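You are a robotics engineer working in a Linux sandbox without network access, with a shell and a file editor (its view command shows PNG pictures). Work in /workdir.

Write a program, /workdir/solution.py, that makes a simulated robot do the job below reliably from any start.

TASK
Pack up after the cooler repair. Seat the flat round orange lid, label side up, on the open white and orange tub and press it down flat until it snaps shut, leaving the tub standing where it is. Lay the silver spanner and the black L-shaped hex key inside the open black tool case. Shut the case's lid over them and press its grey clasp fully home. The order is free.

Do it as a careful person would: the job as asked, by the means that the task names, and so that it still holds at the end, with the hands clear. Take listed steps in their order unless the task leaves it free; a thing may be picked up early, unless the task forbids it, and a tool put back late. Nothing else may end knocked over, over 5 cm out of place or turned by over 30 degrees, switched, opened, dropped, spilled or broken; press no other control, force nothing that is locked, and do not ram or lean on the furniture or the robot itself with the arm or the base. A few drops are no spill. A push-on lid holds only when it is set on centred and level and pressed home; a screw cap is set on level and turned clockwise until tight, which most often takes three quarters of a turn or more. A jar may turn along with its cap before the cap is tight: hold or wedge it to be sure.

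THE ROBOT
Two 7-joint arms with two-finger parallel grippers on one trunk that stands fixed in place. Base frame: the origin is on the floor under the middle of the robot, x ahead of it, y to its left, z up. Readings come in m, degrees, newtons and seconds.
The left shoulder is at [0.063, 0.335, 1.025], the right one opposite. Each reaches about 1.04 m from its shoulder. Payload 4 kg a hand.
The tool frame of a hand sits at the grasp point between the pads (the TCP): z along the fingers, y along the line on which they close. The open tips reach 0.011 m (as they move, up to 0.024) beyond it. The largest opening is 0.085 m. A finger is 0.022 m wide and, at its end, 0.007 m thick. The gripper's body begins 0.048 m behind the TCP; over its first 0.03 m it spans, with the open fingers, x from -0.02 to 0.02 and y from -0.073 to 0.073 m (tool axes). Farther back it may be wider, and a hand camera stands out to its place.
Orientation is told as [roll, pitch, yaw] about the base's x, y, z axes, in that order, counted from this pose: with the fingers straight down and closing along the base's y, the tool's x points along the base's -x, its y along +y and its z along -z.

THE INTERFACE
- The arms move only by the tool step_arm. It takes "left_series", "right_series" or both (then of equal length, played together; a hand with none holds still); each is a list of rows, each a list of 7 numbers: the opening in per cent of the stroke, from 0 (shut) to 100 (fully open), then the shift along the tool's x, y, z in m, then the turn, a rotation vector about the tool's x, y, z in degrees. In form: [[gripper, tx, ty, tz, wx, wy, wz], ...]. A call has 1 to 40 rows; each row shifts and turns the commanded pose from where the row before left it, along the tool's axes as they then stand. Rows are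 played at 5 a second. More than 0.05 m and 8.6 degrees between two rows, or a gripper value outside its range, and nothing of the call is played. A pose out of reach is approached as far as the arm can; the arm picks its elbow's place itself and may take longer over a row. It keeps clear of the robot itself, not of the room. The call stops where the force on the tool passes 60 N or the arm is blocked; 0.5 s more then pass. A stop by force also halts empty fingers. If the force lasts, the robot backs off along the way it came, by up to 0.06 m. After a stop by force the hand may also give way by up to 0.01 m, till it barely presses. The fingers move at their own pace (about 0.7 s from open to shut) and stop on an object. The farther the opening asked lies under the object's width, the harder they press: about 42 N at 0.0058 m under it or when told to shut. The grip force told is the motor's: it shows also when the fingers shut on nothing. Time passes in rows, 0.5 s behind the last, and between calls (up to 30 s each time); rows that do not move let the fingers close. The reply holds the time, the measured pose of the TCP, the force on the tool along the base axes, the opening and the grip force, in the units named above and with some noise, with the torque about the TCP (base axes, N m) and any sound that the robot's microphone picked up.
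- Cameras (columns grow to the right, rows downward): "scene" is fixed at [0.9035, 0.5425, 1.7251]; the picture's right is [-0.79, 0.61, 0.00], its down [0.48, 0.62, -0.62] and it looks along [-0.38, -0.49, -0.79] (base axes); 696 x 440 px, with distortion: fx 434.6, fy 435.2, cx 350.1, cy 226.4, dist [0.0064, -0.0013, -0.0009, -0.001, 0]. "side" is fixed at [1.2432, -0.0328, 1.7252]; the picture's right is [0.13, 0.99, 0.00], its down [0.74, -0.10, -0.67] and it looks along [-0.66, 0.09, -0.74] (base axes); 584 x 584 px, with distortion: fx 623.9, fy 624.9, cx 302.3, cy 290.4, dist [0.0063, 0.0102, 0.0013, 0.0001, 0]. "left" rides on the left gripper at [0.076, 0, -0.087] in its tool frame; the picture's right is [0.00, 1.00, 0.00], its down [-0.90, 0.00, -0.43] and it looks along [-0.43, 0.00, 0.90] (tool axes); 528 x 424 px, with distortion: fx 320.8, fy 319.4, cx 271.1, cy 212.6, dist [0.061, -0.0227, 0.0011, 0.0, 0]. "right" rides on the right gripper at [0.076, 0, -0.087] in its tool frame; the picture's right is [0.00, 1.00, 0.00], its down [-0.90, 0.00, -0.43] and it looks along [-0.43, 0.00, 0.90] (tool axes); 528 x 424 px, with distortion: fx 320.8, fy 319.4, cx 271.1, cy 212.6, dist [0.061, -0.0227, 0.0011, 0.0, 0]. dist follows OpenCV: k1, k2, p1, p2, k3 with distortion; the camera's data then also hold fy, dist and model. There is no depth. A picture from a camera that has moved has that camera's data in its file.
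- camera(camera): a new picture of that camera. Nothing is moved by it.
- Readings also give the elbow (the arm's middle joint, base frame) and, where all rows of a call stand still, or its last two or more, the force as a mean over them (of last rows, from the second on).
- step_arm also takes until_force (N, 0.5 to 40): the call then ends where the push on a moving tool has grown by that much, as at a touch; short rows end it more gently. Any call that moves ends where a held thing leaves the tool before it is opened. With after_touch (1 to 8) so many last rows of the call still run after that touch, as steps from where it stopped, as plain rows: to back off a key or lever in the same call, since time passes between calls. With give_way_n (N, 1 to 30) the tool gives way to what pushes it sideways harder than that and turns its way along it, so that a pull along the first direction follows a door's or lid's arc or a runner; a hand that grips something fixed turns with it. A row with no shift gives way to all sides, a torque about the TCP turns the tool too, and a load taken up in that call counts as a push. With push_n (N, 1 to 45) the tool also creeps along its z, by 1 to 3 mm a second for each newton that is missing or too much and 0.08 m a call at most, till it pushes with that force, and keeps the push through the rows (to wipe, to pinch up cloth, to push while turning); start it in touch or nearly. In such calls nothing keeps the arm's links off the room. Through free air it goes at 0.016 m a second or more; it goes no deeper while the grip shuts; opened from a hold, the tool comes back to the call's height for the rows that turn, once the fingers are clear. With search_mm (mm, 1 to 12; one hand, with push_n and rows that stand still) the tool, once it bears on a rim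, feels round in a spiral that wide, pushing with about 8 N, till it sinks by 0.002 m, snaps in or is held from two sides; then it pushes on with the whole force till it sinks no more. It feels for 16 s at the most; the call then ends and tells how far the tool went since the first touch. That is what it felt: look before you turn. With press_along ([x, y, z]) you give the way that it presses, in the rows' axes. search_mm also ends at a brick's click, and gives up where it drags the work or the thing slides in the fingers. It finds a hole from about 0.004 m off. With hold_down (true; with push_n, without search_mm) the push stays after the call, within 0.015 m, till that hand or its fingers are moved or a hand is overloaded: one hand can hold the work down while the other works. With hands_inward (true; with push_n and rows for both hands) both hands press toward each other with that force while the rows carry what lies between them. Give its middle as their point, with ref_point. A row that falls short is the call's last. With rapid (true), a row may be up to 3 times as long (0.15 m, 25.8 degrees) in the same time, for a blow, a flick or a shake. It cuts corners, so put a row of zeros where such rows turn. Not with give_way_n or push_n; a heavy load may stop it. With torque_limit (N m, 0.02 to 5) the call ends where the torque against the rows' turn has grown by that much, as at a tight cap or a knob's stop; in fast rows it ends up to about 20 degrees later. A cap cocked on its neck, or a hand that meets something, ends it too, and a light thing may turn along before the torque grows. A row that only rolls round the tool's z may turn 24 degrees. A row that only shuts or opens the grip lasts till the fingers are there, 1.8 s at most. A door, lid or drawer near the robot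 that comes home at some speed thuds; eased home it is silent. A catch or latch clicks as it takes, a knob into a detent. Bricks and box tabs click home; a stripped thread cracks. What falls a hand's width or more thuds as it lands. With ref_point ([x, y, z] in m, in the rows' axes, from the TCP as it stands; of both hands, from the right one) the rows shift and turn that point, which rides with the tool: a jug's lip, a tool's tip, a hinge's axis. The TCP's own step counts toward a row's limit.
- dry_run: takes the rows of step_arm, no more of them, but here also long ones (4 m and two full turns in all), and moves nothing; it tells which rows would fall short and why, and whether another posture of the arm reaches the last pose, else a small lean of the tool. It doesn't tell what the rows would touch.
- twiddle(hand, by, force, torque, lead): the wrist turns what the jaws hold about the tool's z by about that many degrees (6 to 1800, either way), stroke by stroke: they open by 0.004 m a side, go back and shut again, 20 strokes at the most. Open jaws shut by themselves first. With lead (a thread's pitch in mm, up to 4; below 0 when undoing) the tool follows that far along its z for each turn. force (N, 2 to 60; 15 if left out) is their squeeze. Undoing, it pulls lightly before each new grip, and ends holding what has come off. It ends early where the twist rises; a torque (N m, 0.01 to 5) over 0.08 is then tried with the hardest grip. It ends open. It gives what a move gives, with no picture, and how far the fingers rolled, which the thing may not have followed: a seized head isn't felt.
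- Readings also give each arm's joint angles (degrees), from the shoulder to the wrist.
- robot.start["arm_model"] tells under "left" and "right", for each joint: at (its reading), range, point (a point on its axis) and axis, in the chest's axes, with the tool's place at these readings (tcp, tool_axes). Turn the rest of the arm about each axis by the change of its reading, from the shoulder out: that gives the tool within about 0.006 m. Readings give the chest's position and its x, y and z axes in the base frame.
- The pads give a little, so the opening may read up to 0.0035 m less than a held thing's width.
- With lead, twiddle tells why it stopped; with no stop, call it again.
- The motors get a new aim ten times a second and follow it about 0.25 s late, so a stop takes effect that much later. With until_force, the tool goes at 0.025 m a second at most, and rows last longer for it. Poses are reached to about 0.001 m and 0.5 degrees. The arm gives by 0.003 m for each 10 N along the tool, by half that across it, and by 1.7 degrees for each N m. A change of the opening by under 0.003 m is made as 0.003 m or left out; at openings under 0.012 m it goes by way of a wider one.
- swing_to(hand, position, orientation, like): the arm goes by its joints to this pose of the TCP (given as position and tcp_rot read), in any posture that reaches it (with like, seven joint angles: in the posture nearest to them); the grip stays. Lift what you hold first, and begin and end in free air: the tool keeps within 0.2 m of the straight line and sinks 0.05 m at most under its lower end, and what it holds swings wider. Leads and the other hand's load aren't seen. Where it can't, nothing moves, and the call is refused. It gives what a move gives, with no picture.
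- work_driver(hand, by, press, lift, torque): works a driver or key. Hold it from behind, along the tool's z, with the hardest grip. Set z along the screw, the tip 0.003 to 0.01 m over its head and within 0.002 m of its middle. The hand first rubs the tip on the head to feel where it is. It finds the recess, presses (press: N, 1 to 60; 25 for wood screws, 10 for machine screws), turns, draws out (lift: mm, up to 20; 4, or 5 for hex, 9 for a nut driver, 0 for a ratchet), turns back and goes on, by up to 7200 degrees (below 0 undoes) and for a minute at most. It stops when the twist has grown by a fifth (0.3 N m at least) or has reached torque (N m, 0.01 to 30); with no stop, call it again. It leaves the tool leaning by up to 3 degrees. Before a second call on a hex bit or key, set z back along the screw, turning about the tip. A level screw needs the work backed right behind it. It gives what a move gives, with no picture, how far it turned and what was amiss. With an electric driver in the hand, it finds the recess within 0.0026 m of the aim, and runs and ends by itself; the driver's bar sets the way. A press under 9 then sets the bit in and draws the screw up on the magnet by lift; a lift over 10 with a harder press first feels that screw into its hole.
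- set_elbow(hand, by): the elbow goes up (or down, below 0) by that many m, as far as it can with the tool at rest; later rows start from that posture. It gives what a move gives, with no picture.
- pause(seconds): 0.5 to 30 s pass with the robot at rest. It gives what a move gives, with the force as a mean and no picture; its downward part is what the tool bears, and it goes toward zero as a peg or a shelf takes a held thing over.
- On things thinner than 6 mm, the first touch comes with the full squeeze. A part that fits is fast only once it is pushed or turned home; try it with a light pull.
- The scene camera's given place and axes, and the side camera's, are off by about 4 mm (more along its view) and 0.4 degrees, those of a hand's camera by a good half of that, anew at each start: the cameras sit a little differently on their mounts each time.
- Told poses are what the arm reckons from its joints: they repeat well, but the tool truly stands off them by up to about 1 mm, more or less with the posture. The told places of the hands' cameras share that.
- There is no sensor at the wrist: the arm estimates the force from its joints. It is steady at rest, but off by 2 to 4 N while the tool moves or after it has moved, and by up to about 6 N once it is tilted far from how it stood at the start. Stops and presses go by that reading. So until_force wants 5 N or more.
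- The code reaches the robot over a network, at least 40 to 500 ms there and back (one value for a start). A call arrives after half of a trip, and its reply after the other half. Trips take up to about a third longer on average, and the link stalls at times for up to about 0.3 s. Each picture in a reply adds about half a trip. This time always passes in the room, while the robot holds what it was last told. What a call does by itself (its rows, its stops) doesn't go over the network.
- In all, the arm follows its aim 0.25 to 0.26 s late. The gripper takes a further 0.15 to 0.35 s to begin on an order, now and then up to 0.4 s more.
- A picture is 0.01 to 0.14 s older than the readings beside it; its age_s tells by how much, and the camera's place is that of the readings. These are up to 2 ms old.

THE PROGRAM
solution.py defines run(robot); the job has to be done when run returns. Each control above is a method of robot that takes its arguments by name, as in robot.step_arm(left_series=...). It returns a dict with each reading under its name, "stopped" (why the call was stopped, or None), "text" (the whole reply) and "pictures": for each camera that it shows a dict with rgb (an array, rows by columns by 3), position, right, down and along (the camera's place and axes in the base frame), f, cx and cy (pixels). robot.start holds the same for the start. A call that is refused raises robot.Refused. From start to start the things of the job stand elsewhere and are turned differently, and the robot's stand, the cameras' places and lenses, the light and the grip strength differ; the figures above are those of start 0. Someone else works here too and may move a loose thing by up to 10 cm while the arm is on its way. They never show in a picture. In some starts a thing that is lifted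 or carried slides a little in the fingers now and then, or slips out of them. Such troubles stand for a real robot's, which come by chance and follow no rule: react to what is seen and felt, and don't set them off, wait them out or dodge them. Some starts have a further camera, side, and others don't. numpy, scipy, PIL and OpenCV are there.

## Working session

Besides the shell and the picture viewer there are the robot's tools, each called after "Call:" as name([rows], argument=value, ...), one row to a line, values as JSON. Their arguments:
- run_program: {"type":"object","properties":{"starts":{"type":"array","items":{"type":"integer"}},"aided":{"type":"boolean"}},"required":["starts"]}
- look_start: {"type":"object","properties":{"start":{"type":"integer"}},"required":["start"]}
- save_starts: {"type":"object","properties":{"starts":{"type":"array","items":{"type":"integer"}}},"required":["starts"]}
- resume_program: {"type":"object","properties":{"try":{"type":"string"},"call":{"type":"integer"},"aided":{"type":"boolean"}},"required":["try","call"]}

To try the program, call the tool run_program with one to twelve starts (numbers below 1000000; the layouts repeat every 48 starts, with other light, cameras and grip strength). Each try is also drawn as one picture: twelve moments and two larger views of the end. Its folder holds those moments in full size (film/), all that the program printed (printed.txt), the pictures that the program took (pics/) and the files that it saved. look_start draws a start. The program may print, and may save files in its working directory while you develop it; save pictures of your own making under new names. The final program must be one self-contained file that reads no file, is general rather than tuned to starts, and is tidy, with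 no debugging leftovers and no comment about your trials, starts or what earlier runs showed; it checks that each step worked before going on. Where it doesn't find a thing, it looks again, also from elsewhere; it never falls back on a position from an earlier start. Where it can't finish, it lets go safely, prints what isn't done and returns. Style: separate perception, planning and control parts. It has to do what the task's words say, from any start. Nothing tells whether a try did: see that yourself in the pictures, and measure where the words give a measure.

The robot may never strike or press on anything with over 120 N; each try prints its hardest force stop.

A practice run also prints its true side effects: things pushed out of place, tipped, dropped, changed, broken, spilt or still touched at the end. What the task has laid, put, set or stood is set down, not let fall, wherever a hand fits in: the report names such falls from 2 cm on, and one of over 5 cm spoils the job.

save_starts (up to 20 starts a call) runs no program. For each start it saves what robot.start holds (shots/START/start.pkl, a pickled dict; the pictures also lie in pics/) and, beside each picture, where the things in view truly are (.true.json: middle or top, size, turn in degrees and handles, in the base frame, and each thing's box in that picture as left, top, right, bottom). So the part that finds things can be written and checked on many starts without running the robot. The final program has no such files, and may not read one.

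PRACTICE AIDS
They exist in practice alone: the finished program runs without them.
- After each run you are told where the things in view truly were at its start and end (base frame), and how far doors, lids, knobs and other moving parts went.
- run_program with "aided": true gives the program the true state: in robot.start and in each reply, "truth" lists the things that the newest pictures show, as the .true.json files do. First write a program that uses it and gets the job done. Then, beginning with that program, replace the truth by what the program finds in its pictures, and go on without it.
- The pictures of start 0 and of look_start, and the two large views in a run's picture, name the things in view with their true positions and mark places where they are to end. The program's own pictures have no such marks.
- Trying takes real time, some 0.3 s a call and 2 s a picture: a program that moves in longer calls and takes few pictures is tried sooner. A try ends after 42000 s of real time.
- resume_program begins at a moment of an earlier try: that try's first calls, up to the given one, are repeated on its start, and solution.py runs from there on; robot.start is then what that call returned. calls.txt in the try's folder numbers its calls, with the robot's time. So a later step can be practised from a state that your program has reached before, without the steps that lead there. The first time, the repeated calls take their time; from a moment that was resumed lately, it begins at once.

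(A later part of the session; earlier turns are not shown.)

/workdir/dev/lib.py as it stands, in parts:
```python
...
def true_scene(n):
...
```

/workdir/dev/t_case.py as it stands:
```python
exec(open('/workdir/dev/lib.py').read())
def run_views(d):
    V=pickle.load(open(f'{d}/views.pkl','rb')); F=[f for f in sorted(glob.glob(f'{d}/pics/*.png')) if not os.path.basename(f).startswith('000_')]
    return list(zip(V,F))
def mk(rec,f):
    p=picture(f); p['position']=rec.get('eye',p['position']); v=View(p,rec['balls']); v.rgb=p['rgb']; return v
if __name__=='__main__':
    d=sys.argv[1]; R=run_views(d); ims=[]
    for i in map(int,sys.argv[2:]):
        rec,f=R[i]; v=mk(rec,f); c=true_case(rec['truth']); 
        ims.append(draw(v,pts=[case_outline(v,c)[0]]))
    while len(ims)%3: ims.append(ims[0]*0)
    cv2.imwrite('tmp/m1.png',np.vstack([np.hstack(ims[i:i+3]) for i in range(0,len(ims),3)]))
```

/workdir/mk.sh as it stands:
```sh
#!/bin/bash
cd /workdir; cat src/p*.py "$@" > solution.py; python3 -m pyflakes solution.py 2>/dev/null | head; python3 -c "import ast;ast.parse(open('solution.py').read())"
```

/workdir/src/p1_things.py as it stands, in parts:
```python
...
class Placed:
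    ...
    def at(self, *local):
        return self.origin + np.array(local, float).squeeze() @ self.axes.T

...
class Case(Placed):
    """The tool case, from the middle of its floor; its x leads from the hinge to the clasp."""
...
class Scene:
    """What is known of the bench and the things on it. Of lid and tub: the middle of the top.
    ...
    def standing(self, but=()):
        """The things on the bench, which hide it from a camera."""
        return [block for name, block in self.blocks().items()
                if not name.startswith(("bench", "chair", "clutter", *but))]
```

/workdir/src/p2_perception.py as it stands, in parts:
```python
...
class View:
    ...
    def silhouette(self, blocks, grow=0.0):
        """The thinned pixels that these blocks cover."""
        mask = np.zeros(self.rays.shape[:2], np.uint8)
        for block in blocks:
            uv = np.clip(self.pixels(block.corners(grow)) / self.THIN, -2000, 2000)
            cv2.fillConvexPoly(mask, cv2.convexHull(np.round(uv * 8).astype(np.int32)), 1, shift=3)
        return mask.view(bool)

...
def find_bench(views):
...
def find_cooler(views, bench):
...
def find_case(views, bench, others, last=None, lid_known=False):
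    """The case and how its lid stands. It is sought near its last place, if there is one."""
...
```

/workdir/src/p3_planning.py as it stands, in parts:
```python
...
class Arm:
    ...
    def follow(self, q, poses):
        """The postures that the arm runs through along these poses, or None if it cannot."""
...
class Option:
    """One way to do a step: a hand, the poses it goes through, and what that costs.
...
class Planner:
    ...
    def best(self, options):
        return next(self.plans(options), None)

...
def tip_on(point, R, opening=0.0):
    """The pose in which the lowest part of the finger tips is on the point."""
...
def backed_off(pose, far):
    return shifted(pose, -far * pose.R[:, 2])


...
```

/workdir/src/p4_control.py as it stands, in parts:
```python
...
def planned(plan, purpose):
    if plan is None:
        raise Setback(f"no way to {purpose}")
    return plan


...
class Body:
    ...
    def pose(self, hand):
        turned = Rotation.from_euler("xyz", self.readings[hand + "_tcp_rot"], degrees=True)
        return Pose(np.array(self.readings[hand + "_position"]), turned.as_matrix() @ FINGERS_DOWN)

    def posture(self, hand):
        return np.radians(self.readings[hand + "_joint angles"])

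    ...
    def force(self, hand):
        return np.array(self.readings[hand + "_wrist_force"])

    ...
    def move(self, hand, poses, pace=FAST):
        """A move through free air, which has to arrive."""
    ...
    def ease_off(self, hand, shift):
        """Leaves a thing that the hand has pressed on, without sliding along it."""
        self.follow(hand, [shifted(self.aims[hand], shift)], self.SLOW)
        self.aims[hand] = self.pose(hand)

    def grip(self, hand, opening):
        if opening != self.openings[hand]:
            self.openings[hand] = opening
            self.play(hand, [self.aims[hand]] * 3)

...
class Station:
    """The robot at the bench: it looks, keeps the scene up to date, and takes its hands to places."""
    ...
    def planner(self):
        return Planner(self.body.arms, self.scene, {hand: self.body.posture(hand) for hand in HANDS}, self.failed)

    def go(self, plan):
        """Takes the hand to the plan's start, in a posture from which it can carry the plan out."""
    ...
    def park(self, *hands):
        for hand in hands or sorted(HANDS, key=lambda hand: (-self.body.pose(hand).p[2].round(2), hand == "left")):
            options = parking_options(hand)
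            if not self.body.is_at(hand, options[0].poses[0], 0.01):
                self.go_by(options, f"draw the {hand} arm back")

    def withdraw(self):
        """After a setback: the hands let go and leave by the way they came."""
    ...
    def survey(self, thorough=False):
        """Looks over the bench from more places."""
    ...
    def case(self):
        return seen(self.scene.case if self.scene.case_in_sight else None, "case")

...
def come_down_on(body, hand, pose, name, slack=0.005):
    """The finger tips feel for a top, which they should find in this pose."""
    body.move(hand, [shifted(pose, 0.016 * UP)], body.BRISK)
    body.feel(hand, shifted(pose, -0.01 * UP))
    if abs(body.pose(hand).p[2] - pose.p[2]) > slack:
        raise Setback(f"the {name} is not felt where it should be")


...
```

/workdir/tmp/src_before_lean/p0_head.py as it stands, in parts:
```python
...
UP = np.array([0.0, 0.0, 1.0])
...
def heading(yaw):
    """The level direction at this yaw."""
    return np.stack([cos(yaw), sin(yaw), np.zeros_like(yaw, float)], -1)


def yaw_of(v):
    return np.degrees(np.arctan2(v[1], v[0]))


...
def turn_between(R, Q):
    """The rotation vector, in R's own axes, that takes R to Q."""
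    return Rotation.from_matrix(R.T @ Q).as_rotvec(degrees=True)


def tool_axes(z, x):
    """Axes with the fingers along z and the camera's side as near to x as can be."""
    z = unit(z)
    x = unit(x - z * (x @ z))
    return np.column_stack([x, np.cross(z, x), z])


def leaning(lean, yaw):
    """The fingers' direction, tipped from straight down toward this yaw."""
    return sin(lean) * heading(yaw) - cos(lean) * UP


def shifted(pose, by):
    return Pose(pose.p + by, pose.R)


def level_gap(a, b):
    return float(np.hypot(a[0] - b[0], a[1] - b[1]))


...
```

```bash
cd /workdir && grep -v "VIEW\|has_left\|find_lid\|find_tub" runs/036_start6/trace.txt | awk '/SETBACK 4/{f=1} f' | grep "press<\|feel<press\|plan_clasp" | cut -c1-175 | head -14; echo; for d in runs/0[12]* runs/03*; do f=$(grep -h "clasp force" $d/printed.txt 2>/dev/null | awk '{printf $3" "}'); [ -n "$f" ] && echo -n "${d#runs/}: $f| "; done; echo; cat dev/t_clasp.py | head -40; cat dev/x_clasp.py
```

```text
      plan_clasping left 2.85 {'lean': -24, 'side': 1} 0.2s
      plan_clasping left 0.69 {'lean': -12, 'side': -1} 0.2s
      plan_clasping left 0.71 {'lean': -12, 'side': -1} 0.3s
      plan_clasping left 0.71 {'lean': -12, 'side': -1} 0.3s
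226 450 press<hold_case<close_clasp r [0.701, -0.0676, 0.937] F [-5.7, -5.6, 25.1] w 0.0    | spanner [[0.679 -0.012 0.887] -152.0 1] | hex key [[0.657 0.017 0.886] -175.0 0] 
227 452 press<hold_case<close_clasp r [0.702, -0.0671, 0.9369] F [-8.7, -7.4, 38.3] w 0.0    | spanner [[0.68 -0.012 0.887] -152.0 1] | hex key [[0.658 0.018 0.886] -174.0 0] 
237 470 feel<press_clasp<close_clasp l [0.6897, 0.1078, 0.9253] F [0.1, 0.8, 0.9] w 0.0 stopped in row 16 (left hand): the force on the tool changed by as muc   |  case lid [[
240 473 feel<press_clasp<close_clasp l [0.6893, 0.1089, 0.9329] F [0.5, 1.8, 0.0] w 0.0 stopped in row 5 (left hand): the force on the tool changed by as much   | spanner [[0.
241 475 press<press_clasp<close_clasp l [0.6908, 0.1074, 0.9333] F [-2.6, 14.5, 0.6] w 0.0    | spanner [[0.683 -0.012 0.887] -152.0 1] | hex key [[0.661 0.018 0.886] -175.0 0
242 477 press<press_clasp<close_clasp l [0.6938, 0.101, 0.9335] F [-2.1, 21.0, 0.7] w 0.0    | spanner [[0.686 -0.018 0.887] -152.0 1] | hex key [[0.664 0.012 0.886] -175.0 0]
243 479 press<press_clasp<close_clasp l [0.6955, 0.0951, 0.9339] F [-2.2, 26.9, 1.5] w 0.0    | spanner [[0.688 -0.023 0.887] -152.0 1] | hex key [[0.666 0.006 0.886] -174.0 0
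244 482 press<press_clasp<close_clasp l [0.6967, 0.0909, 0.9342] F [-5.1, 31.0, 2.4] w 0.0    | spanner [[0.689 -0.027 0.887] -152.0 1] | hex key [[0.667 0.002 0.886] -174.0 0
245 484 press<press_clasp<close_clasp l [0.6987, 0.0811, 0.9348] F [-6.7, 31.5, 3.1] w 0.0  ['heard: click']  | spanner [[0.691 -0.032 0.887] -152.0 1] | hex key [[0.669 -0.00
317 626 press<press_lid<seal_tub l [0.5848, 0.4351, 0.9974] F [-3.7, -0.5, 14.8] w 0.0   

021_start0: 45 45 | 021_start19: 26 | 021_start8: 20 | 024_start0: 25 | 024_start1: 25 25 | 024_start19: 31 | 024_start8: 25 | 026_start2: 31 | 027_start2: 38 | 030_start10: 19 | 030_start3: 25 | 030_start4: 38 | 030_start5: 31 | 030_start6: 45 45 45 45 45 45 45 45 | 030_start7: 45 45 | 035_start3: 15 | 036_start11: 22 | 036_start12: 22 | 036_start13: 15 | 036_start4: 33 | 036_start6: 33 37 37 37 | 036_start9: 22 | 
import sys,glob,re
for d in sys.argv[1:]:
  for f in sorted(glob.glob(f'/workdir/runs/{d}*/trace.txt')):
    lean=None; rows=[]; hold=None; cl=None
    for l in open(f):
        m=re.search(r"plan_clasping (\w+) \S+ \{'lean': (\S+), 'side': (\S+)\}",l)
        if m: lean=m.groups()
        m=re.search(r"ase clasp \[\[([^]]*)\] (\S+)\]",l)
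        if m: cl=m.group(2)
        m=re.search(r"press<hold_case.* F \[(.*?)\]",l)
        if m: hold=m.group(1)
        m=re.search(r"press<press_clasp\S* \w \[(.*?)\] F \[(.*?)\]",l)
        if m:
            p=eval(m.group(1)); F=eval(m.group(2))
            if not rows: p0=p
            rows.append(f"{(F[0]**2+F[1]**2)**.5:.0f}N,{((p[0]-p0[0])**2+(p[1]-p0[1])**2)**.5*1000:.0f}mm,z{(p[2]-.88)*1000:.0f},{cl}"+(' CLICK' if 'click' in l else '')+(' BLK' if 'blocked' in l else ''))
        elif rows and 'press_clasp' in l: print(f.split('/')[-2],lean,'hold',hold,' | '.join(rows)); rows=[]


def run(robot):
    robot.start.setdefault('pictures',{})
    station=Station(robot); body=station.body; scene=station.scene; station.survey()
    def rel(h,p0): p=body.pose(h); return f"{h[0]} d{((p.p-p0.p)*1000).round().astype(int).tolist()} rot{np.degrees(Rotation.from_matrix(p.R@p0.R.T).as_rotvec()).round(1).tolist()} F{body.force(h).round().astype(int).tolist()}"
    for want,down in ((-12,0.0),(0,0.25),(0,0.1),(10,0.25)):
      try:
        if (want,down)==(0,0.25): station.glance(); drag_case(station,np.array([-0.07,0,0]))
        station.glance(); opts=[o for o in clasp_options(scene.case) if o.lean==want]
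        pinch=station.go_by(opts,'x'); station.confirm_case(pinch.hand); hold=hold_case(station,pinch); station.confirm_case(pinch.hand); body.sounds.clear()
        case=scene.case; raise_flap(body,case,pinch); hand,ahead=pinch.hand,case.axes[:,0]
        before = clasp_push(case, pinch.lean, pinch.side)
        if want<0: before=shifted(before,0.007*UP)
        body.move(hand, [shifted(before, 0.006 * ahead)], body.SLOW); body.grip(hand, 0); body.feel(hand, shifted(before, -0.04 * ahead), 8)
        P={h:body.pose(h) for h in HANDS}; print('LEAN',want,down,pinch.hand,P[hand].p)
        for force in (15,25,33,39,45,45):
            ok=body.press(hand,unit(-ahead-down*UP),force,rows=8)
            cl=[t.get('now') for t in body.readings['truth'] if t['name']=='tool case clasp']
            print('  ',force,ok,cl,body.sounds,*[rel(h,P[h]) for h in HANDS])
            if not ok or np.linalg.norm(body.pose(hand).p-P[hand].p)>0.05: break
        body.ease_off(hand, 0.04 * unit(ahead + 0.25 * UP)); body.move(hand, pinch.poses[:1], body.BRISK)
        body.ease_off(hold.hand, 0.05 * UP); body.move(hold.hand, hold.poses[:1], body.BRISK)
      except Setback as e: print(e); station.withdraw()
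```

```bash
cd /workdir && grep -h "SETBACK" -B7 runs/036_start9/trace.txt runs/036_start11/trace.txt runs/036_start12/trace.txt | cut -c1-220
```

```text
25 55 grip<lay_tool<transfer_tool r [0.53, 0.0042, 0.9076] F [-0.4, 0.5, -0.1] w 0.0301    |  case lid [[0.645 0.093 1.006] 105.0] | case body [[0.523 0.039 0.893] -148.0 0]
26 58 move<lay_tool<transfer_tool r [0.5299, 0.0035, 1.0324] F [0.3, -0.1, -1.7] w 0.0301   
27 60 grip<check_stowed<stow_tool r [0.53, 0.0035, 1.0323] F [0.2, -0.1, -1.5] w 0.0851   
28 VIEW 10 scene case_has_left<check_stowed<sto 
29 VIEW 11 side case_has_left<check_stowed<sto 
      has_left 9 470 509
      has_left 53 681 684
      SETBACK 0 the case is not where it was
--
      find_tool [0.5298 0.0006] 147.8 0.004 0.0s
      find_stray_tool [0.5298 0.0006] 147.8 0.004 0.1s
      plan_tool_transfer left 0.64 {'lean': 0, 'side': -1, 'off_middle': 0} 1.6s
38 81 move<travel<go l [0.5299, 0.0012, 1.0194] F [-0.5, 1.0, -0.6] w 0.0851   
39 VIEW 17 left pick_tool<transfer_tool<stow_t 
      find_tool [ 0.5393 -0.0034] 141.8 0.004 0.1s
      find_tool_again None 0.1s
      SETBACK 1 the spanner is not where it was
--
      find_tool [ 0.6003 -0.4102] 68.0 0.0 0.1s
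      find_tool_again [ 0.6003 -0.4102] 68.0 0.0 0.1s
12 38 grip<pick_tool<transfer_tool r [0.6118, -0.3733, 1.0092] F [-0.5, -0.4, 0.1] w 0.0304   
13 40 move<pick_tool<transfer_tool r [0.6028, -0.4045, 0.9251] F [0.3, 0.7, 0.0] w 0.0304    | spanner [[0.655 -0.425 0.883] 71.0 1]
14 42 feel<pick_tool<transfer_tool r [0.5993, -0.4115, 0.9062] F [-1.2, 1.2, 1.2] w 0.0304    | spanner [[0.659 -0.426 0.883] 70.0 1]
15 43 pick_tool<transfer_tool<stow_tool r [0.5997, -0.4112, 0.9058] F [-2.7, 0.7, 6.0] w 0.0304   
16 45 grip<pick_tool<transfer_tool r [0.6, -0.4105, 0.9065] F [-2.2, 1.6, 5.4] w 0.0   
      SETBACK 0 the spanner is not in the fingers
--
39 71 move<travel<go l [0.4819, 0.072, 1.1723] F [-0.2, 0.7, -2.3] w 0.0853   
40 VIEW 17 left look_for<stow_tool<<lambda> 
41 74 move<travel<go l [0.4408, 0.3598, 1.3496] F [0.8, -0.2, -1.2] w 0.0853   
      find_tool None 0.2s
      find_tool None 0.1s
      find_tool None 0.9s
      find_stray_tool None 1.2s
      SETBACK 0 the hex key is not seen
```

```bash
cd /workdir && cat runs/031_start6/printed.txt runs/032_start6/printed.txt | cut -c1-170; python3 dev/t_clasp.py 030 035 036 | cut -c1-330; head -c 900 runs/036_start6/calls.txt; ls runs/036_start6
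```

```text
LEAN -12 0.0 left [0.7189 0.1175 0.9423]
   15 True [10.7] [] l d[0, -24, -4] rot[-0.0, 0.3, -0.1] F[-1, 2, 3] r d[0, 0, 0] rot[0.0, 0.0, 0.0] F[-8, -4, 36]
   25 True [10.7] [] l d[2, -72, -3] rot[-0.0, 0.2, -0.0] F[1, 3, 3] r d[0, 0, 0] rot[0.0, 0.0, 0.0] F[-8, -4, 36]
   33 True [10.7] [] l d[11, -91, -3] rot[-1.8, -0.4, 0.1] F[1, 15, 2] r d[3, -4, 0] rot[3.9, -0.2, -0.1] F[-8, -11, 38]
   39 True [10.7] [] l d[8, -92, -3] rot[-1.9, 0.1, 0.6] F[1, 14, 4] r d[3, -4, 0] rot[3.8, -0.4, -0.0] F[-9, -11, 36]
   45 True [10.7] [] l d[9, -94, -3] rot[-2.2, -0.1, 0.8] F[1, 16, 2] r d[3, -4, 0] rot[4.3, -0.5, -0.2] F[-8, -10, 35]
   45 True [10.8] [] l d[7, -97, -3] rot[-2.6, 0.3, 0.7] F[1, 17, 4] r d[4, -5, 0] rot[4.3, -1.0, -0.2] F[-7, -14, 37]
no way to x
no way to x
LEAN -12 0.0 left [0.7182 0.1276 0.9326]
   15 True [7.0] [] l d[2, -2, 1] rot[0.9, -0.1, 0.5] F[-2, 15, 2] r d[1, -1, 0] rot[-0.1, -0.0, -0.0] F[-6, -5, 38]
   25 True [6.1] [] l d[5, -13, 1] rot[1.5, -0.1, 1.0] F[0, 22, 3] r d[5, -11, 0] rot[-0.8, -0.4, -0.6] F[-2, -11, 38]
   33 True [-0.0] ['click'] l d[6, -27, 2] rot[2.1, -0.1, 1.2] F[-2, 28, 5] r d[7, -16, 0] rot[-1.2, -0.5, -0.8] F[-2, -17, 38]
   39 False [-0.0] ['click'] l d[10, -35, 2] rot[5.5, -0.8, 1.6] F[-2, 6, 0] r d[8, -16, 0] rot[-1.2, -0.7, -1.0] F[2, -18, 37]
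the fingers met something over the clasp
LEAN 0 0.1 left [0.6438 0.1006 0.9295]
   15 True [-0.0] [] l d[0, 0, 0] rot[0.6, 0.1, 0.3] F[-3, 15, 2] r d[0, 0, 0] rot[0.0, 0.0, 0.0] F[-6, -4, 37]
   25 True [-0.0] [] l d[4, -9, 0] rot[0.8, 0.0, 0.9] F[-2, 22, 2] r d[3, -7, 0] rot[-0.6, -0.3, -0.5] F[-4, -10, 37]
   33 True [-0.0] [] l d[6, -19, 0] rot[1.2, -0.1, 1.2] F[0, 30, 7] r d[6, -14, 0] rot[-1.2, -0.4, -0.9] F[-2, -17, 38]
   39 True [-0.0] [] l d[7, -31, 0] rot[1.5, -0.3, 1.2] F[-2, 32, 8] r d[7, -17, 0] rot[-1.4, -0.6, -1.1] F[1, -20, 37]
   45 False [-0.0] [] l d[10, -48, 0] rot[3.3, -0.7, 1.3] F[-4, 6, 2] r d[7, -14, 0] rot[-1.0, -0.7, -1.0] F[2, -17, 37]
no way to x
030_start10 ('left', '24', '1') hold -9.7, -8.5, 38.5 13N,0mm,z55,-0.0 CLICK
030_start3 ('left', '0', '1') hold -5.3, -6.8, 37.7 13N,0mm,z50,5.9 | 17N,4mm,z50,-0.0 CLICK
030_start4 ('right', '18', '-1') hold -7.6, 9.8, 37.5 14N,0mm,z52,7.2 | 18N,2mm,z53,6.4 | 23N,5mm,z53,5.8 | 29N,11mm,z53,-0.0 CLICK
030_start5 ('left', '0', '1') hold -8.5, -2.3, 38.6 11N,0mm,z49,6.6 | 19N,3mm,z49,5.3 | 20N,10mm,z49,-0.0 CLICK
030_start6 ('left', '-24', '-1') hold -10.5, -7.4, 38.0 13N,0mm,z51,7.5 | 17N,3mm,z50,7.0 | 21N,9mm,z49,6.8 | 25N,15mm,z47,6.7 | 30N,21mm,z44,7.0 | 5N,27mm,z27,17.5 BLK
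030_start6 ('left', '-24', '-1') hold -10.4, -7.4, 37.9 12N,0mm,z51,7.4 | 17N,4mm,z50,7.1 | 22N,8mm,z50,6.5 | 27N,17mm,z46,6.7 | 31N,23mm,z44,6.8 | 5N,26mm,z27,17.4 BLK
030_start6 ('left', '-12', '-1') hold -11.4, -4.8, 38.1 13N,0mm,z55,7.3 | 16N,4mm,z54,7.0 | 22N,10mm,z53,6.7 | 24N,16mm,z52,6.4 | 30N,25mm,z50,6.3 | 7N,31mm,z41,7.6 BLK
030_start6 ('left', '-24', '-1') hold -7.1, -5.0, 29.7 11N,0mm,z51,7.5 | 16N,3mm,z51,7.1 | 19N,9mm,z50,6.8 | 27N,16mm,z48,6.4 | 29N,31mm,z46,6.7 | 4N,33mm,z26,17.7 BLK
030_start6 ('left', '-24', '-1') hold -8.9, -5.7, 37.6 12N,0mm,z50,7.4 | 17N,3mm,z50,7.0 | 20N,10mm,z50,6.8 | 28N,13mm,z50,6.1 | 32N,19mm,z48,6.3 | 6N,21mm,z34,8.5 BLK
030_start6 ('left', '-12', '1') hold -8.6, -5.2, 37.7 12N,0mm,z55,7.4 | 17N,5mm,z55,6.9 | 20N,11mm,z55,6.6 | 29N,14mm,z55,6.0 | 33N,21mm,z54,5.6 | 8N,24mm,z47,7.8 BLK
030_start6 ('left', '-12', '-1') hold -10.0, -5.8, 37.5 12N,0mm,z55,7.5 | 17N,4mm,z55,6.9 | 23N,8mm,z55,6.4 | 27N,13mm,z54,6.1 | 31N,20mm,z53,6.0 | 7N,23mm,z45,7.5 BLK
030_start6 ('left', '-12', '1') hold -10.9, -5.3, 37.5 11N,0mm,z55,7.3 | 18N,3mm,z56,6.7 | 22N,8mm,z56,6.4 | 28N,13mm,z55,5.9 | 33N,18mm,z55,5.6 | 6N,21mm,z46,7.7 BLK
030_start7 ('left', '-12', '-1') hold -10.3, -3.8, 37.9 12N,0mm,z55,7.5 | 16N,2mm,z54,7.2 | 23N,5mm,z53,6.8 | 27N,11mm,z52,6.6 | 29N,14mm,z50,6.6 | 30N,16mm,z45,6.9
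030_start7 ('left', '0', '-1') hold -9.5, -6.5, 38.0 13N,0mm,z49,7.2 | 18N,3mm,z49,6.6 | 23N,6mm,z49,6.2 | 26N,11mm,z49,5.7 | 31N,16mm,z49,-0.0 CLICK
035_start3 ('left', '0', '1') hold -6.4, -6.8, 38.2 15N,0mm,z50,-0.0 CLICK
036_start11 ('left', '0', '1') hold -6.6, -8.0, 36.9 15N,0mm,z50,6.3 | 16N,4mm,z51,-0.0 CLICK
036_start12 ('left', '0', '-1') hold -9.0, -8.4, 39.1 15N,0mm,z50,5.5 | 20N,5mm,z50,-0.0 CLICK
036_start13 ('left', '0', '1') hold -9.6, -4.1, 37.8 13N,0mm,z51,-0.0 CLICK
036_start4 ('left', '10', '1') hold -6.5, -5.4, 37.3 16N,0mm,z52,6.6 | 18N,7mm,z52,6.6 | 28N,11mm,z53,5.3 | 29N,20mm,z52,-0.0 CLICK
036_start6 ('left', '-24', '-1') hold -11.3, -6.2, 38.3 14N,0mm,z50,7.1 | 20N,8mm,z50,6.4 | 25N,14mm,z50,5.8 | 6N,19mm,z48,8.1 BLK
036_start6 ('left', '-24', '-1') hold -9.0, -5.9, 37.3 14N,0mm,z50,7.1 | 19N,10mm,z50,6.5 | 28N,13mm,z50,5.8 | 31N,19mm,z50,5.7 | 6N,23mm,z47,8.0 BLK
036_start6 ('left', '-24', '-1') hold -10.1, -5.0, 38.0 15N,0mm,z49,7.2 | 19N,8mm,z49,6.7 | 27N,17mm,z48,6.1 | 26N,25mm,z48,6.0 | 8N,25mm,z47,8.0 BLK
036_start6 ('left', '-12', '-1') hold -8.7, -7.4, 38.3 15N,0mm,z53,7.1 | 21N,7mm,z53,6.4 | 27N,13mm,z54,5.7 | 31N,18mm,z54,5.3 | 32N,27mm,z55,-0.0 CLICK
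036_start9 ('right', '0', '-1') hold -9.1, 6.9, 38.3 14N,0mm,z50,5.6 | 19N,8mm,z49,-0.0 CLICK
1 7.1 s swing_to
2 7.3 s dry_run
3 15.2 s swing_to
4 15.3 s camera
5 15.5 s camera
6 15.7 s dry_run
7 15.8 s dry_run
8 18.7 s step_arm
9 18.8 s camera
10 19.0 s dry_run
11 19.1 s dry_run
12 21.9 s step_arm
13 25.6 s camera
14 25.7 s camera
15 27.9 s dry_run
16 27.9 s dry_run
17 31.9 s step_arm
18 31.9 s camera
19 34.7 s step_arm
20 36.5 s step_arm
21 38.5 s step_arm
22 39.4 s step_arm
23 41.2 s step_arm
24 43.2 s step_arm
25 43.3 s camera
26 43.5 s camera
27 43.9 s dry_run
28 49.0 s step_arm
29 49.1 s camera
30 49.3 s camera
31 50.4 s step_arm
32 52.4 s step_arm
33 53.9 s step_arm
34 56.1 s step_arm
35 57.9 s step_arm
36 58.0 s camera
37 58.1 s camera
38 58.3 s camera
39 60.7 s swing_to
40 64.4 s swing_to
41 64.5 s camera
42 64.7 s camera
43 66.3 s camera
44 66.4 s camera
45 69.6 s dry_run
46 69.6 s dry_run
47 72.2 s step_arm
48 72.3 s camera
49 74.2 s step_arm
50 75.8 s step_arm
51 77.8calls.txt
film
film.png
pics
printed.txt
scenes.pkl
solution.py
trace.txt
views.pkl
```

```bash
cd /workdir && tail -2 runs/036_start13/calls.txt && cat > dev/x_stiff.py <<'EOF'


def run(robot):
    import pickle
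    robot.start.setdefault('pictures',{})
    station=Station(robot); body=station.body; scene=station.scene; station.survey(); log=[]
    print('case',scene.case.origin,'cooler',scene.cooler.origin)
    for where,hand,lean in (((0,0),'left',0),((0,0),'right',0),((0.0,-0.08),'left',20),((0.0,-0.08),'left',45),((0.0,0.09),'right',0)):
      try:
        p=scene.case.at(*where,Case.TOP); out=yaw_of(p-body.arms[hand].shoulder)
        for extra in (0,10,20,30):
            R=tool_axes(leaning(lean+extra,out),heading(out)); t=tip_on(p,R)
            plan=station.planner().best([Option(0,hand,[backed_off(t,0.1),t],touches=('case',*Case.LIDS))])
            if plan: break
        station.go(planned(plan,'x')); body.grip(hand,0); come_down_on(body,hand,t,'top'); P=body.pose(hand); o=[]
        for d in np.arange(0.006,0.061,0.006):
            goal=shifted(P,-d*UP); ok=body.follow(hand,[goal,goal,goal],0.003); F=body.force(hand); M=body.pose(hand)
            o.append(f"{d*1000:.0f}:{np.linalg.norm(goal.p-M.p)*1000:.0f}mm/{np.linalg.norm(turn_between(goal.R,M.R)):.1f}d/{F[2]:.0f}N"+('' if ok else ' '+body.readings['stopped'][:60]))
            log.append((hand,body.posture(hand),tuple(goal),tuple(M),F,ok))
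            if not ok or F[2]>50: break
        print(hand,p.round(2),lean+extra,'r',round(level_gap(p,body.arms[hand].shoulder),2),*o)
        body.ease_off(hand,0.07*UP); body.move(hand,plan.poses[:1]); station.park(hand)
      except Setback as e: print(e); station.withdraw()
    pickle.dump(log,open('stiff.pkl','wb'))
EOF
./mk.sh dev/trace.py dev/x_stiff.py
```

```text
188 372.8 s step_arm
189 375.8 s step_arm
```

Call:
resume_program(try="036_start13", call=189, aided=true)

```text
start 13: the program crashed; ended at 388 s after 10 calls; force stops 0; side effects: none; picture: runs/037_start13/film.png
truly, at the start (base frame, m): hand cleaner tub middle [0.623, 0.481, 0.925], turned 85.0 degrees; spanner middle [0.611, -0.356, 0.883], turned -115.0 degrees; tool case top [0.692, 0.004, 0.884], turned 121.0 degrees; hex key middle [0.559, -0.221, 0.882], turned 16.0 degrees; tool case lid middle [0.747, -0.087, 1.01], turned to 92.1 degrees (shut 0.0, open 105.0); tool case clasp middle [0.631, 0.105, 0.889], turned to 75.0 degrees (shut 0.0, open 75.0); lid middle [0.52, 0.27, 0.885], turned -90.0 degrees
truly, at the end (base frame, m): hand cleaner tub middle [0.623, 0.481, 0.925], turned 85.0 degrees; spanner middle [0.677, 0.026, 0.887], turned -132.0 degrees; tool case top [0.698, 0.004, 0.884], turned 121.0 degrees; hex key middle [0.727, 0.003, 0.886], turned 16.0 degrees; tool case lid middle [0.697, 0.004, 0.91], turned to -0.0 degrees (shut 0.0, open 105.0); tool case clasp middle [0.641, 0.098, 0.905], turned to 0.0 degrees (shut 0.0, open 75.0); lid middle [0.623, 0.481, 0.968], turned -79.0 degrees
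truly, parts that move: tool case lid turns from 0 (shut) to 105 (open) degrees: 92.1 at the start, -0 to 105 on the way, -0 at the end; tool case clasp turns from 0 (shut) to 75 (open) degrees: 75 at the start, -0 to 75 on the way, 0 at the end; cooler latch turns from 0 (shut) to 90 (open) degrees: -0 at the start, -0 to -0 on the way, -0 at the end; cooler lid turns from 0 (shut) to 100 (open) degrees: -0 at the start, -0 to -0 on the way, -0 at the end; plain end carrying handle turns from 0 (shut) to 168 (open) degrees: -0 at the start, -0 to -0 on the way, -0 at the end
Traceback (most recent call last):
  File "solution.py", line 2709, in run
    print('case',scene.case.origin,'cooler',scene.cooler.origin)
                 ^^^^^^^^^^^^^^^^^
AttributeError: 'NoneType' object has no attribute 'origin'
```

```bash
cd /workdir && grep -H "find_cooler\|find_bench " runs/036_*/trace.txt runs/037_*/trace.txt | cut -c1-120; ls runs/037_start13/pics; cat dev/t_show.py; python3 dev/t_show.py 037_start13:0 037_start13:1 037_start13:2 036_start13:0 036_start13:1 036_start13:2
```

```text
runs/036_start11/trace.txt:      find_bench [0.381  0.6495] 0.0  0.3s
runs/036_start11/trace.txt:      find_cooler [ 0.9881 -0.2835] 16.5  0.3s
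runs/036_start12/trace.txt:      find_bench [0.432 0.549] 0.0  0.3s
runs/036_start12/trace.txt:      find_cooler [ 1.0526 -0.3815] 12.0  0.3s
runs/036_start13/trace.txt:      find_bench [0.4303 0.5997] 0.0  0.3s
runs/036_start13/trace.txt:      find_cooler [ 1.0349 -0.3381] 16.5  0.3s
runs/036_start4/trace.txt:      find_bench [0.4351 0.6517] -0.2  0.3s
runs/036_start4/trace.txt:      find_cooler [ 1.0372 -0.2832] 16.5  0.3s
runs/036_start6/trace.txt:      find_bench [0.4352 0.5515] -0.1  0.4s
runs/036_start6/trace.txt:      find_cooler [ 1.0378 -0.3872] 16.5  0.3s
runs/036_start9/trace.txt:      find_bench [0.3838 0.6495] -0.2  0.4s
runs/036_start9/trace.txt:      find_cooler [ 0.9853 -0.2857] 16.5  0.3s
runs/037_start13/trace.txt:      find_bench [0.4298 0.6005] 0.0  0.4s
runs/037_start13/trace.txt:      find_cooler [ 1.036  -0.3337] 17.2  0.3s
228_left.json
228_left.png
230_right.json
230_right.png
235_left.json
235_left.png
exec(open('/workdir/dev/t_case.py').read().split("if __name__")[0])
ims=[]
for a in sys.argv[1:]:
    d,i=a.split(':'); rec,f=run_views('runs/'+d)[int(i)]; ims.append(cv2.imread(f))
ims=[cv2.resize(i,(528,424)) for i in ims]
while len(ims)%3: ims.append(ims[0]*0)
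cv2.imwrite('tmp/m1.png',np.vstack([np.hstack(ims[i:i+3]) for i in range(0,len(ims),3)]))
```

View /workdir/tmp/m1.png

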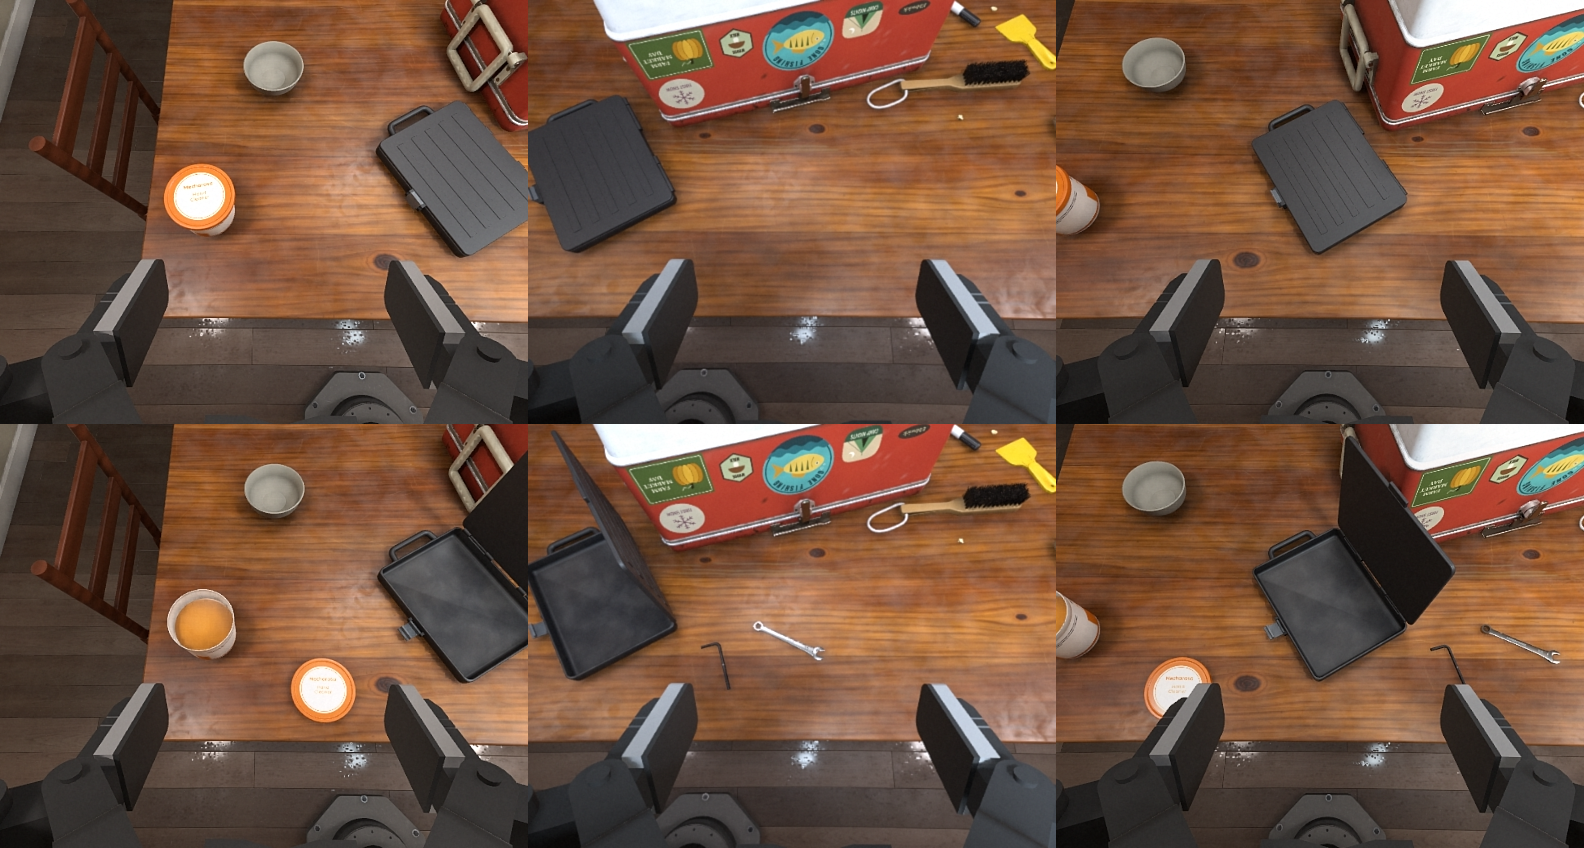

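```bash
cd /workdir && cat runs/037_start13/trace.txt | cut -c1-150; sed -n 1,40p dev/t_case.py
```

```text
1 VIEW 0 left survey  | eaner tub [[0.623 0.481 0.925] 85.0 0] | spanner [[0.677 0.026 0.887] -132.0 1] | tool case [121.0] | hex key [[0.727 0.003 0.
2 VIEW 1 right survey 
3 382 move<travel<go l [0.4413, 0.0016, 1.351] F [0.3, 0.3, -1.3] w 0.0853   
4 384 move<travel<go l [0.4402, -0.0015, 1.3503] F [-1.4, 1.6, 0.0] w 0.0853   
5 VIEW 2 left survey 
6 388 move<travel<go l [0.4392, 0.3593, 1.3488] F [0.2, 0.0, -1.3] w 0.0853   
      find_bench [0.4298 0.6005] 0.0  0.4s
      find_cooler [ 1.036  -0.3337] 17.2  0.3s
      find_case None 1.6s
      find_case None 1.6s
      find_lid [0.6216 0.4787 0.974 ] 0.2s
      find_tool [0.8263 0.0853] 121.0 0.0 0.5s
      find_tool None 0.9s
      find_clutter [<<run_path>.Block object at 0x7f64cc6ba190>, <<run_path>.Block object at 0x7f64 0.0s
exec(open('/workdir/dev/lib.py').read())
def run_views(d):
    V=pickle.load(open(f'{d}/views.pkl','rb')); F=[f for f in sorted(glob.glob(f'{d}/pics/*.png')) if not os.path.basename(f).startswith('000_')]
    return list(zip(V,F))
def mk(rec,f):
    p=picture(f); p['position']=rec.get('eye',p['position']); v=View(p,rec['balls']); v.rgb=p['rgb']; return v
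if __name__=='__main__':
    d=sys.argv[1]; R=run_views(d); ims=[]
    for i in map(int,sys.argv[2:]):
        rec,f=R[i]; v=mk(rec,f); c=true_case(rec['truth']); 
        ims.append(draw(v,pts=[case_outline(v,c)[0]]))
    while len(ims)%3: ims.append(ims[0]*0)
    cv2.imwrite('tmp/m1.png',np.vstack([np.hstack(ims[i:i+3]) for i in range(0,len(ims),3)]))
```

```bash
cd /workdir && ./mk.sh && cat > tmp/d1.py <<'EOF'
exec(open('/workdir/dev/t_case.py').read().split("if __name__")[0])
R=run_views('runs/037_start13'); V=[mk(*r) for r in R]; sc=Scene(); sc.bench=find_bench(V); sc.cooler=find_cooler(V,sc.bench); others=sc.standing()
_f=fit_case_outline
def fit_case_outline(v,c):
    r=_f(v,c); print('rough',c.origin.round(3),c.yaw,c.opening,'->',r[0].origin.round(3),r[0].yaw,r[1]); return r
_s=fit_silhouette
def fit_silhouette(views,ev,shape,starts,steps):
    r=_s(views,ev,shape,starts,steps); b=np.concatenate([w[v.silhouette(shape(r))] for v,w in zip(views,ev)]); print('fit',r.round(3),b.sum().round(),np.abs(b).sum().round()); return r
print(find_case(V,sc.bench,others))
print(find_case(V,sc.bench,others,Case(0.69,0,121,0)))
EOF
python3 tmp/d1.py
```

```text
fit [7.060e-01 1.000e-03 3.010e+02 9.325e+01] 4204.0 5388.0
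fit [6.98e-01 4.00e-03 1.20e+02 0.00e+00] 4584.0 4957.0
rough [0.706 0.001 0.88 ] 301.0 93.25 -> [0.703 0.001 0.88 ] 300.54999999999995 53.02078629078299
None
fit [7.120e-01 2.300e-02 6.300e+01 9.925e+01] 3077.0 5588.0
fit [7.00e-01 5.00e-03 1.21e+02 0.00e+00] 4585.0 4931.0
rough [0.7   0.005 0.88 ] 121.0 0 -> [0.697 0.002 0.88 ] 120.55 118.27443497524797
<__main__.Case object at 0x7f3f549a0f30>
```

```bash
cd /workdir && sed -i 's/scene=station.scene; station.survey(); log=\[\]/scene=station.scene; scene.move_case(Case(0.697,0.004,121,0)); station.survey(); log=[]/' dev/x_stiff.py && ./mk.sh dev/trace.py dev/x_stiff.py
```

```text
(no output)
```

Call:
resume_program(try="036_start13", call=189, aided=true)

```text
start 13: the program ran to its end; ended at 577 s after 107 calls; force stops 0; side effects: none; picture: runs/038_start13/film.png
truly, at the start (base frame, m): hand cleaner tub middle [0.623, 0.481, 0.925], turned 85.0 degrees; spanner middle [0.611, -0.356, 0.883], turned -115.0 degrees; tool case top [0.692, 0.004, 0.884], turned 121.0 degrees; hex key middle [0.559, -0.221, 0.882], turned 16.0 degrees; tool case lid middle [0.747, -0.087, 1.01], turned to 92.1 degrees (shut 0.0, open 105.0); tool case clasp middle [0.631, 0.105, 0.889], turned to 75.0 degrees (shut 0.0, open 75.0); lid middle [0.52, 0.27, 0.885], turned -90.0 degrees
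truly, at the end (base frame, m): hand cleaner tub middle [0.623, 0.481, 0.925], turned 85.0 degrees; tool case top [0.71, 0.003, 0.884], turned 120.0 degrees; tool case lid middle [0.71, 0.003, 0.91], turned to -0.0 degrees (shut 0.0, open 105.0); tool case clasp middle [0.654, 0.098, 0.905], turned to 0.0 degrees (shut 0.0, open 75.0); lid middle [0.623, 0.481, 0.968], turned -79.0 degrees
truly, parts that move: tool case lid turns from 0 (shut) to 105 (open) degrees: 92.1 at the start, -0 to 92.1 on the way, -0 at the end; tool case clasp turns from 0 (shut) to 75 (open) degrees: 75 at the start, 0 to 75 on the way, 0 at the end; plain end carrying handle turns from 0 (shut) to 168 (open) degrees: -0 at the start, -0 to -0 on the way, -0 at the end; cooler latch turns from 0 (shut) to 90 (open) degrees: -0 at the start, -0 to -0 on the way, -0 at the end
case [0.697  0.0015 0.88  ] cooler [ 1.03593141 -0.33220333  0.88      ]
left [0.7  0.   0.92] 10 r 0.72 6:6mm/0.2d/7N 12:12mm/0.6d/12N 18:18mm/0.7d/18N 24:24mm/0.9d/25N 30:30mm/1.1d/31N 36:36mm/1.3d/39N 42:42mm/1.4d/3N stopped in row 5 (left hand): the arm was blocked; the comma
right [0.7  0.   0.92] 20 r 0.72 6:6mm/0.2d/8N 12:12mm/0.4d/14N 18:18mm/0.9d/20N 24:24mm/1.1d/27N 30:30mm/1.3d/34N 36:36mm/1.7d/40N 42:42mm/2.3d/3N stopped in row 5 (right hand): the arm was blocked; the comm
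left [0.77 0.04 0.92] 20 r 0.76 6:6mm/0.3d/7N 12:12mm/0.6d/12N 18:18mm/1.0d/17N 24:24mm/1.2d/23N 30:30mm/1.7d/28N 36:36mm/2.0d/34N 42:42mm/2.2d/4N stopped in row 5 (left hand): the arm was blocked; the comma
left [0.77 0.04 0.92] 45 r 0.76 6:6mm/0.5d/7N 12:12mm/1.0d/11N 18:17mm/1.4d/17N 24:23mm/1.9d/23N 30:29mm/2.4d/30N 36:35mm/2.8d/32N 42:42mm/3.4d/1N stopped in row 5 (left hand): the arm was blocked; the comma
right [ 0.62 -0.04  0.92] 0 r 0.63 6:6mm/0.1d/8N 12:12mm/0.3d/16N 18:18mm/0.4d/24N 24:24mm/0.5d/32N 30:30mm/0.7d/40N 36:36mm/0.8d/48N 42:42mm/0.9d/56N
```

```bash
cd /workdir && cat > dev/t_press.py <<'EOF'
import sys,glob,re,numpy as np
seen=set()
for f in sorted(glob.glob('/workdir/runs/0*/trace.txt'))[::-1]:
    rows=[]; 
    for l in open(f):
        m=re.search(r"press<press_lid\S* (\w) \[(.*?)\] F \[(.*?)\]",l)
        if m:
            p=eval(m.group(2)); F=eval(m.group(3)); r=np.hypot(p[0]-.063,p[1]-(.335 if m.group(1)=='l' else -.335))
            rows.append(f"{F[2]:.0f}"+('S' if 'snap' in l else '')+('B' if 'blocked' in l else ''))
    n=f.split('start')[1].split('/')[0]
    if rows and n not in seen: seen.add(n); print(f"s{n} r{r:.2f}",*rows,end=' | ')
print()
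EOF
python3 dev/t_press.py; ./mk.sh; cat > tmp/d2.py <<'EOF'
exec(open('/workdir/dev/t_case.py').read().split("if __name__")[0])
o=[]
for n in range(36):
    st,sc=true_scene(n)
    if sc.tub is not None: o.append((round(level_gap(sc.tub,(0.063,0.335)),2),round(level_gap(sc.tub,(0.063,-0.335)),2),n))
print(sorted(o)[-14:])
EOF
python3 tmp/d2.py
```

```text
s9 r0.58 15 22 27S | s6 r0.53 15 22S | s4 r0.76 14 20S | s13 r0.58 15 22S | s12 r0.78 15 22 27S | s11 r0.55 15 22 28S | s3 r0.69 14 21S | s7 r0.61 15 22 28S | s5 r0.64 14 22S | s10 r0.56 14 23 28 33S | s2 r0.57 15 21S | s8 r0.53 14 22S | s19 r0.66 15 22 28 33S | s1 r0.62 15 22 28 34S | s0 r0.83 14 20S | s15 r0.57 15 21 29S | 
[(0.63, 0.91, 5), (0.63, 0.91, 30), (0.66, 0.85, 14), (0.66, 0.89, 33), (0.66, 0.95, 19), (0.66, 0.95, 32), (0.69, 0.92, 3), (0.71, 0.85, 27), (0.74, 0.88, 34), (0.75, 0.93, 4), (0.77, 0.85, 28), (0.78, 0.85, 12), (0.83, 1.02, 0), (0.86, 0.91, 26)]
```

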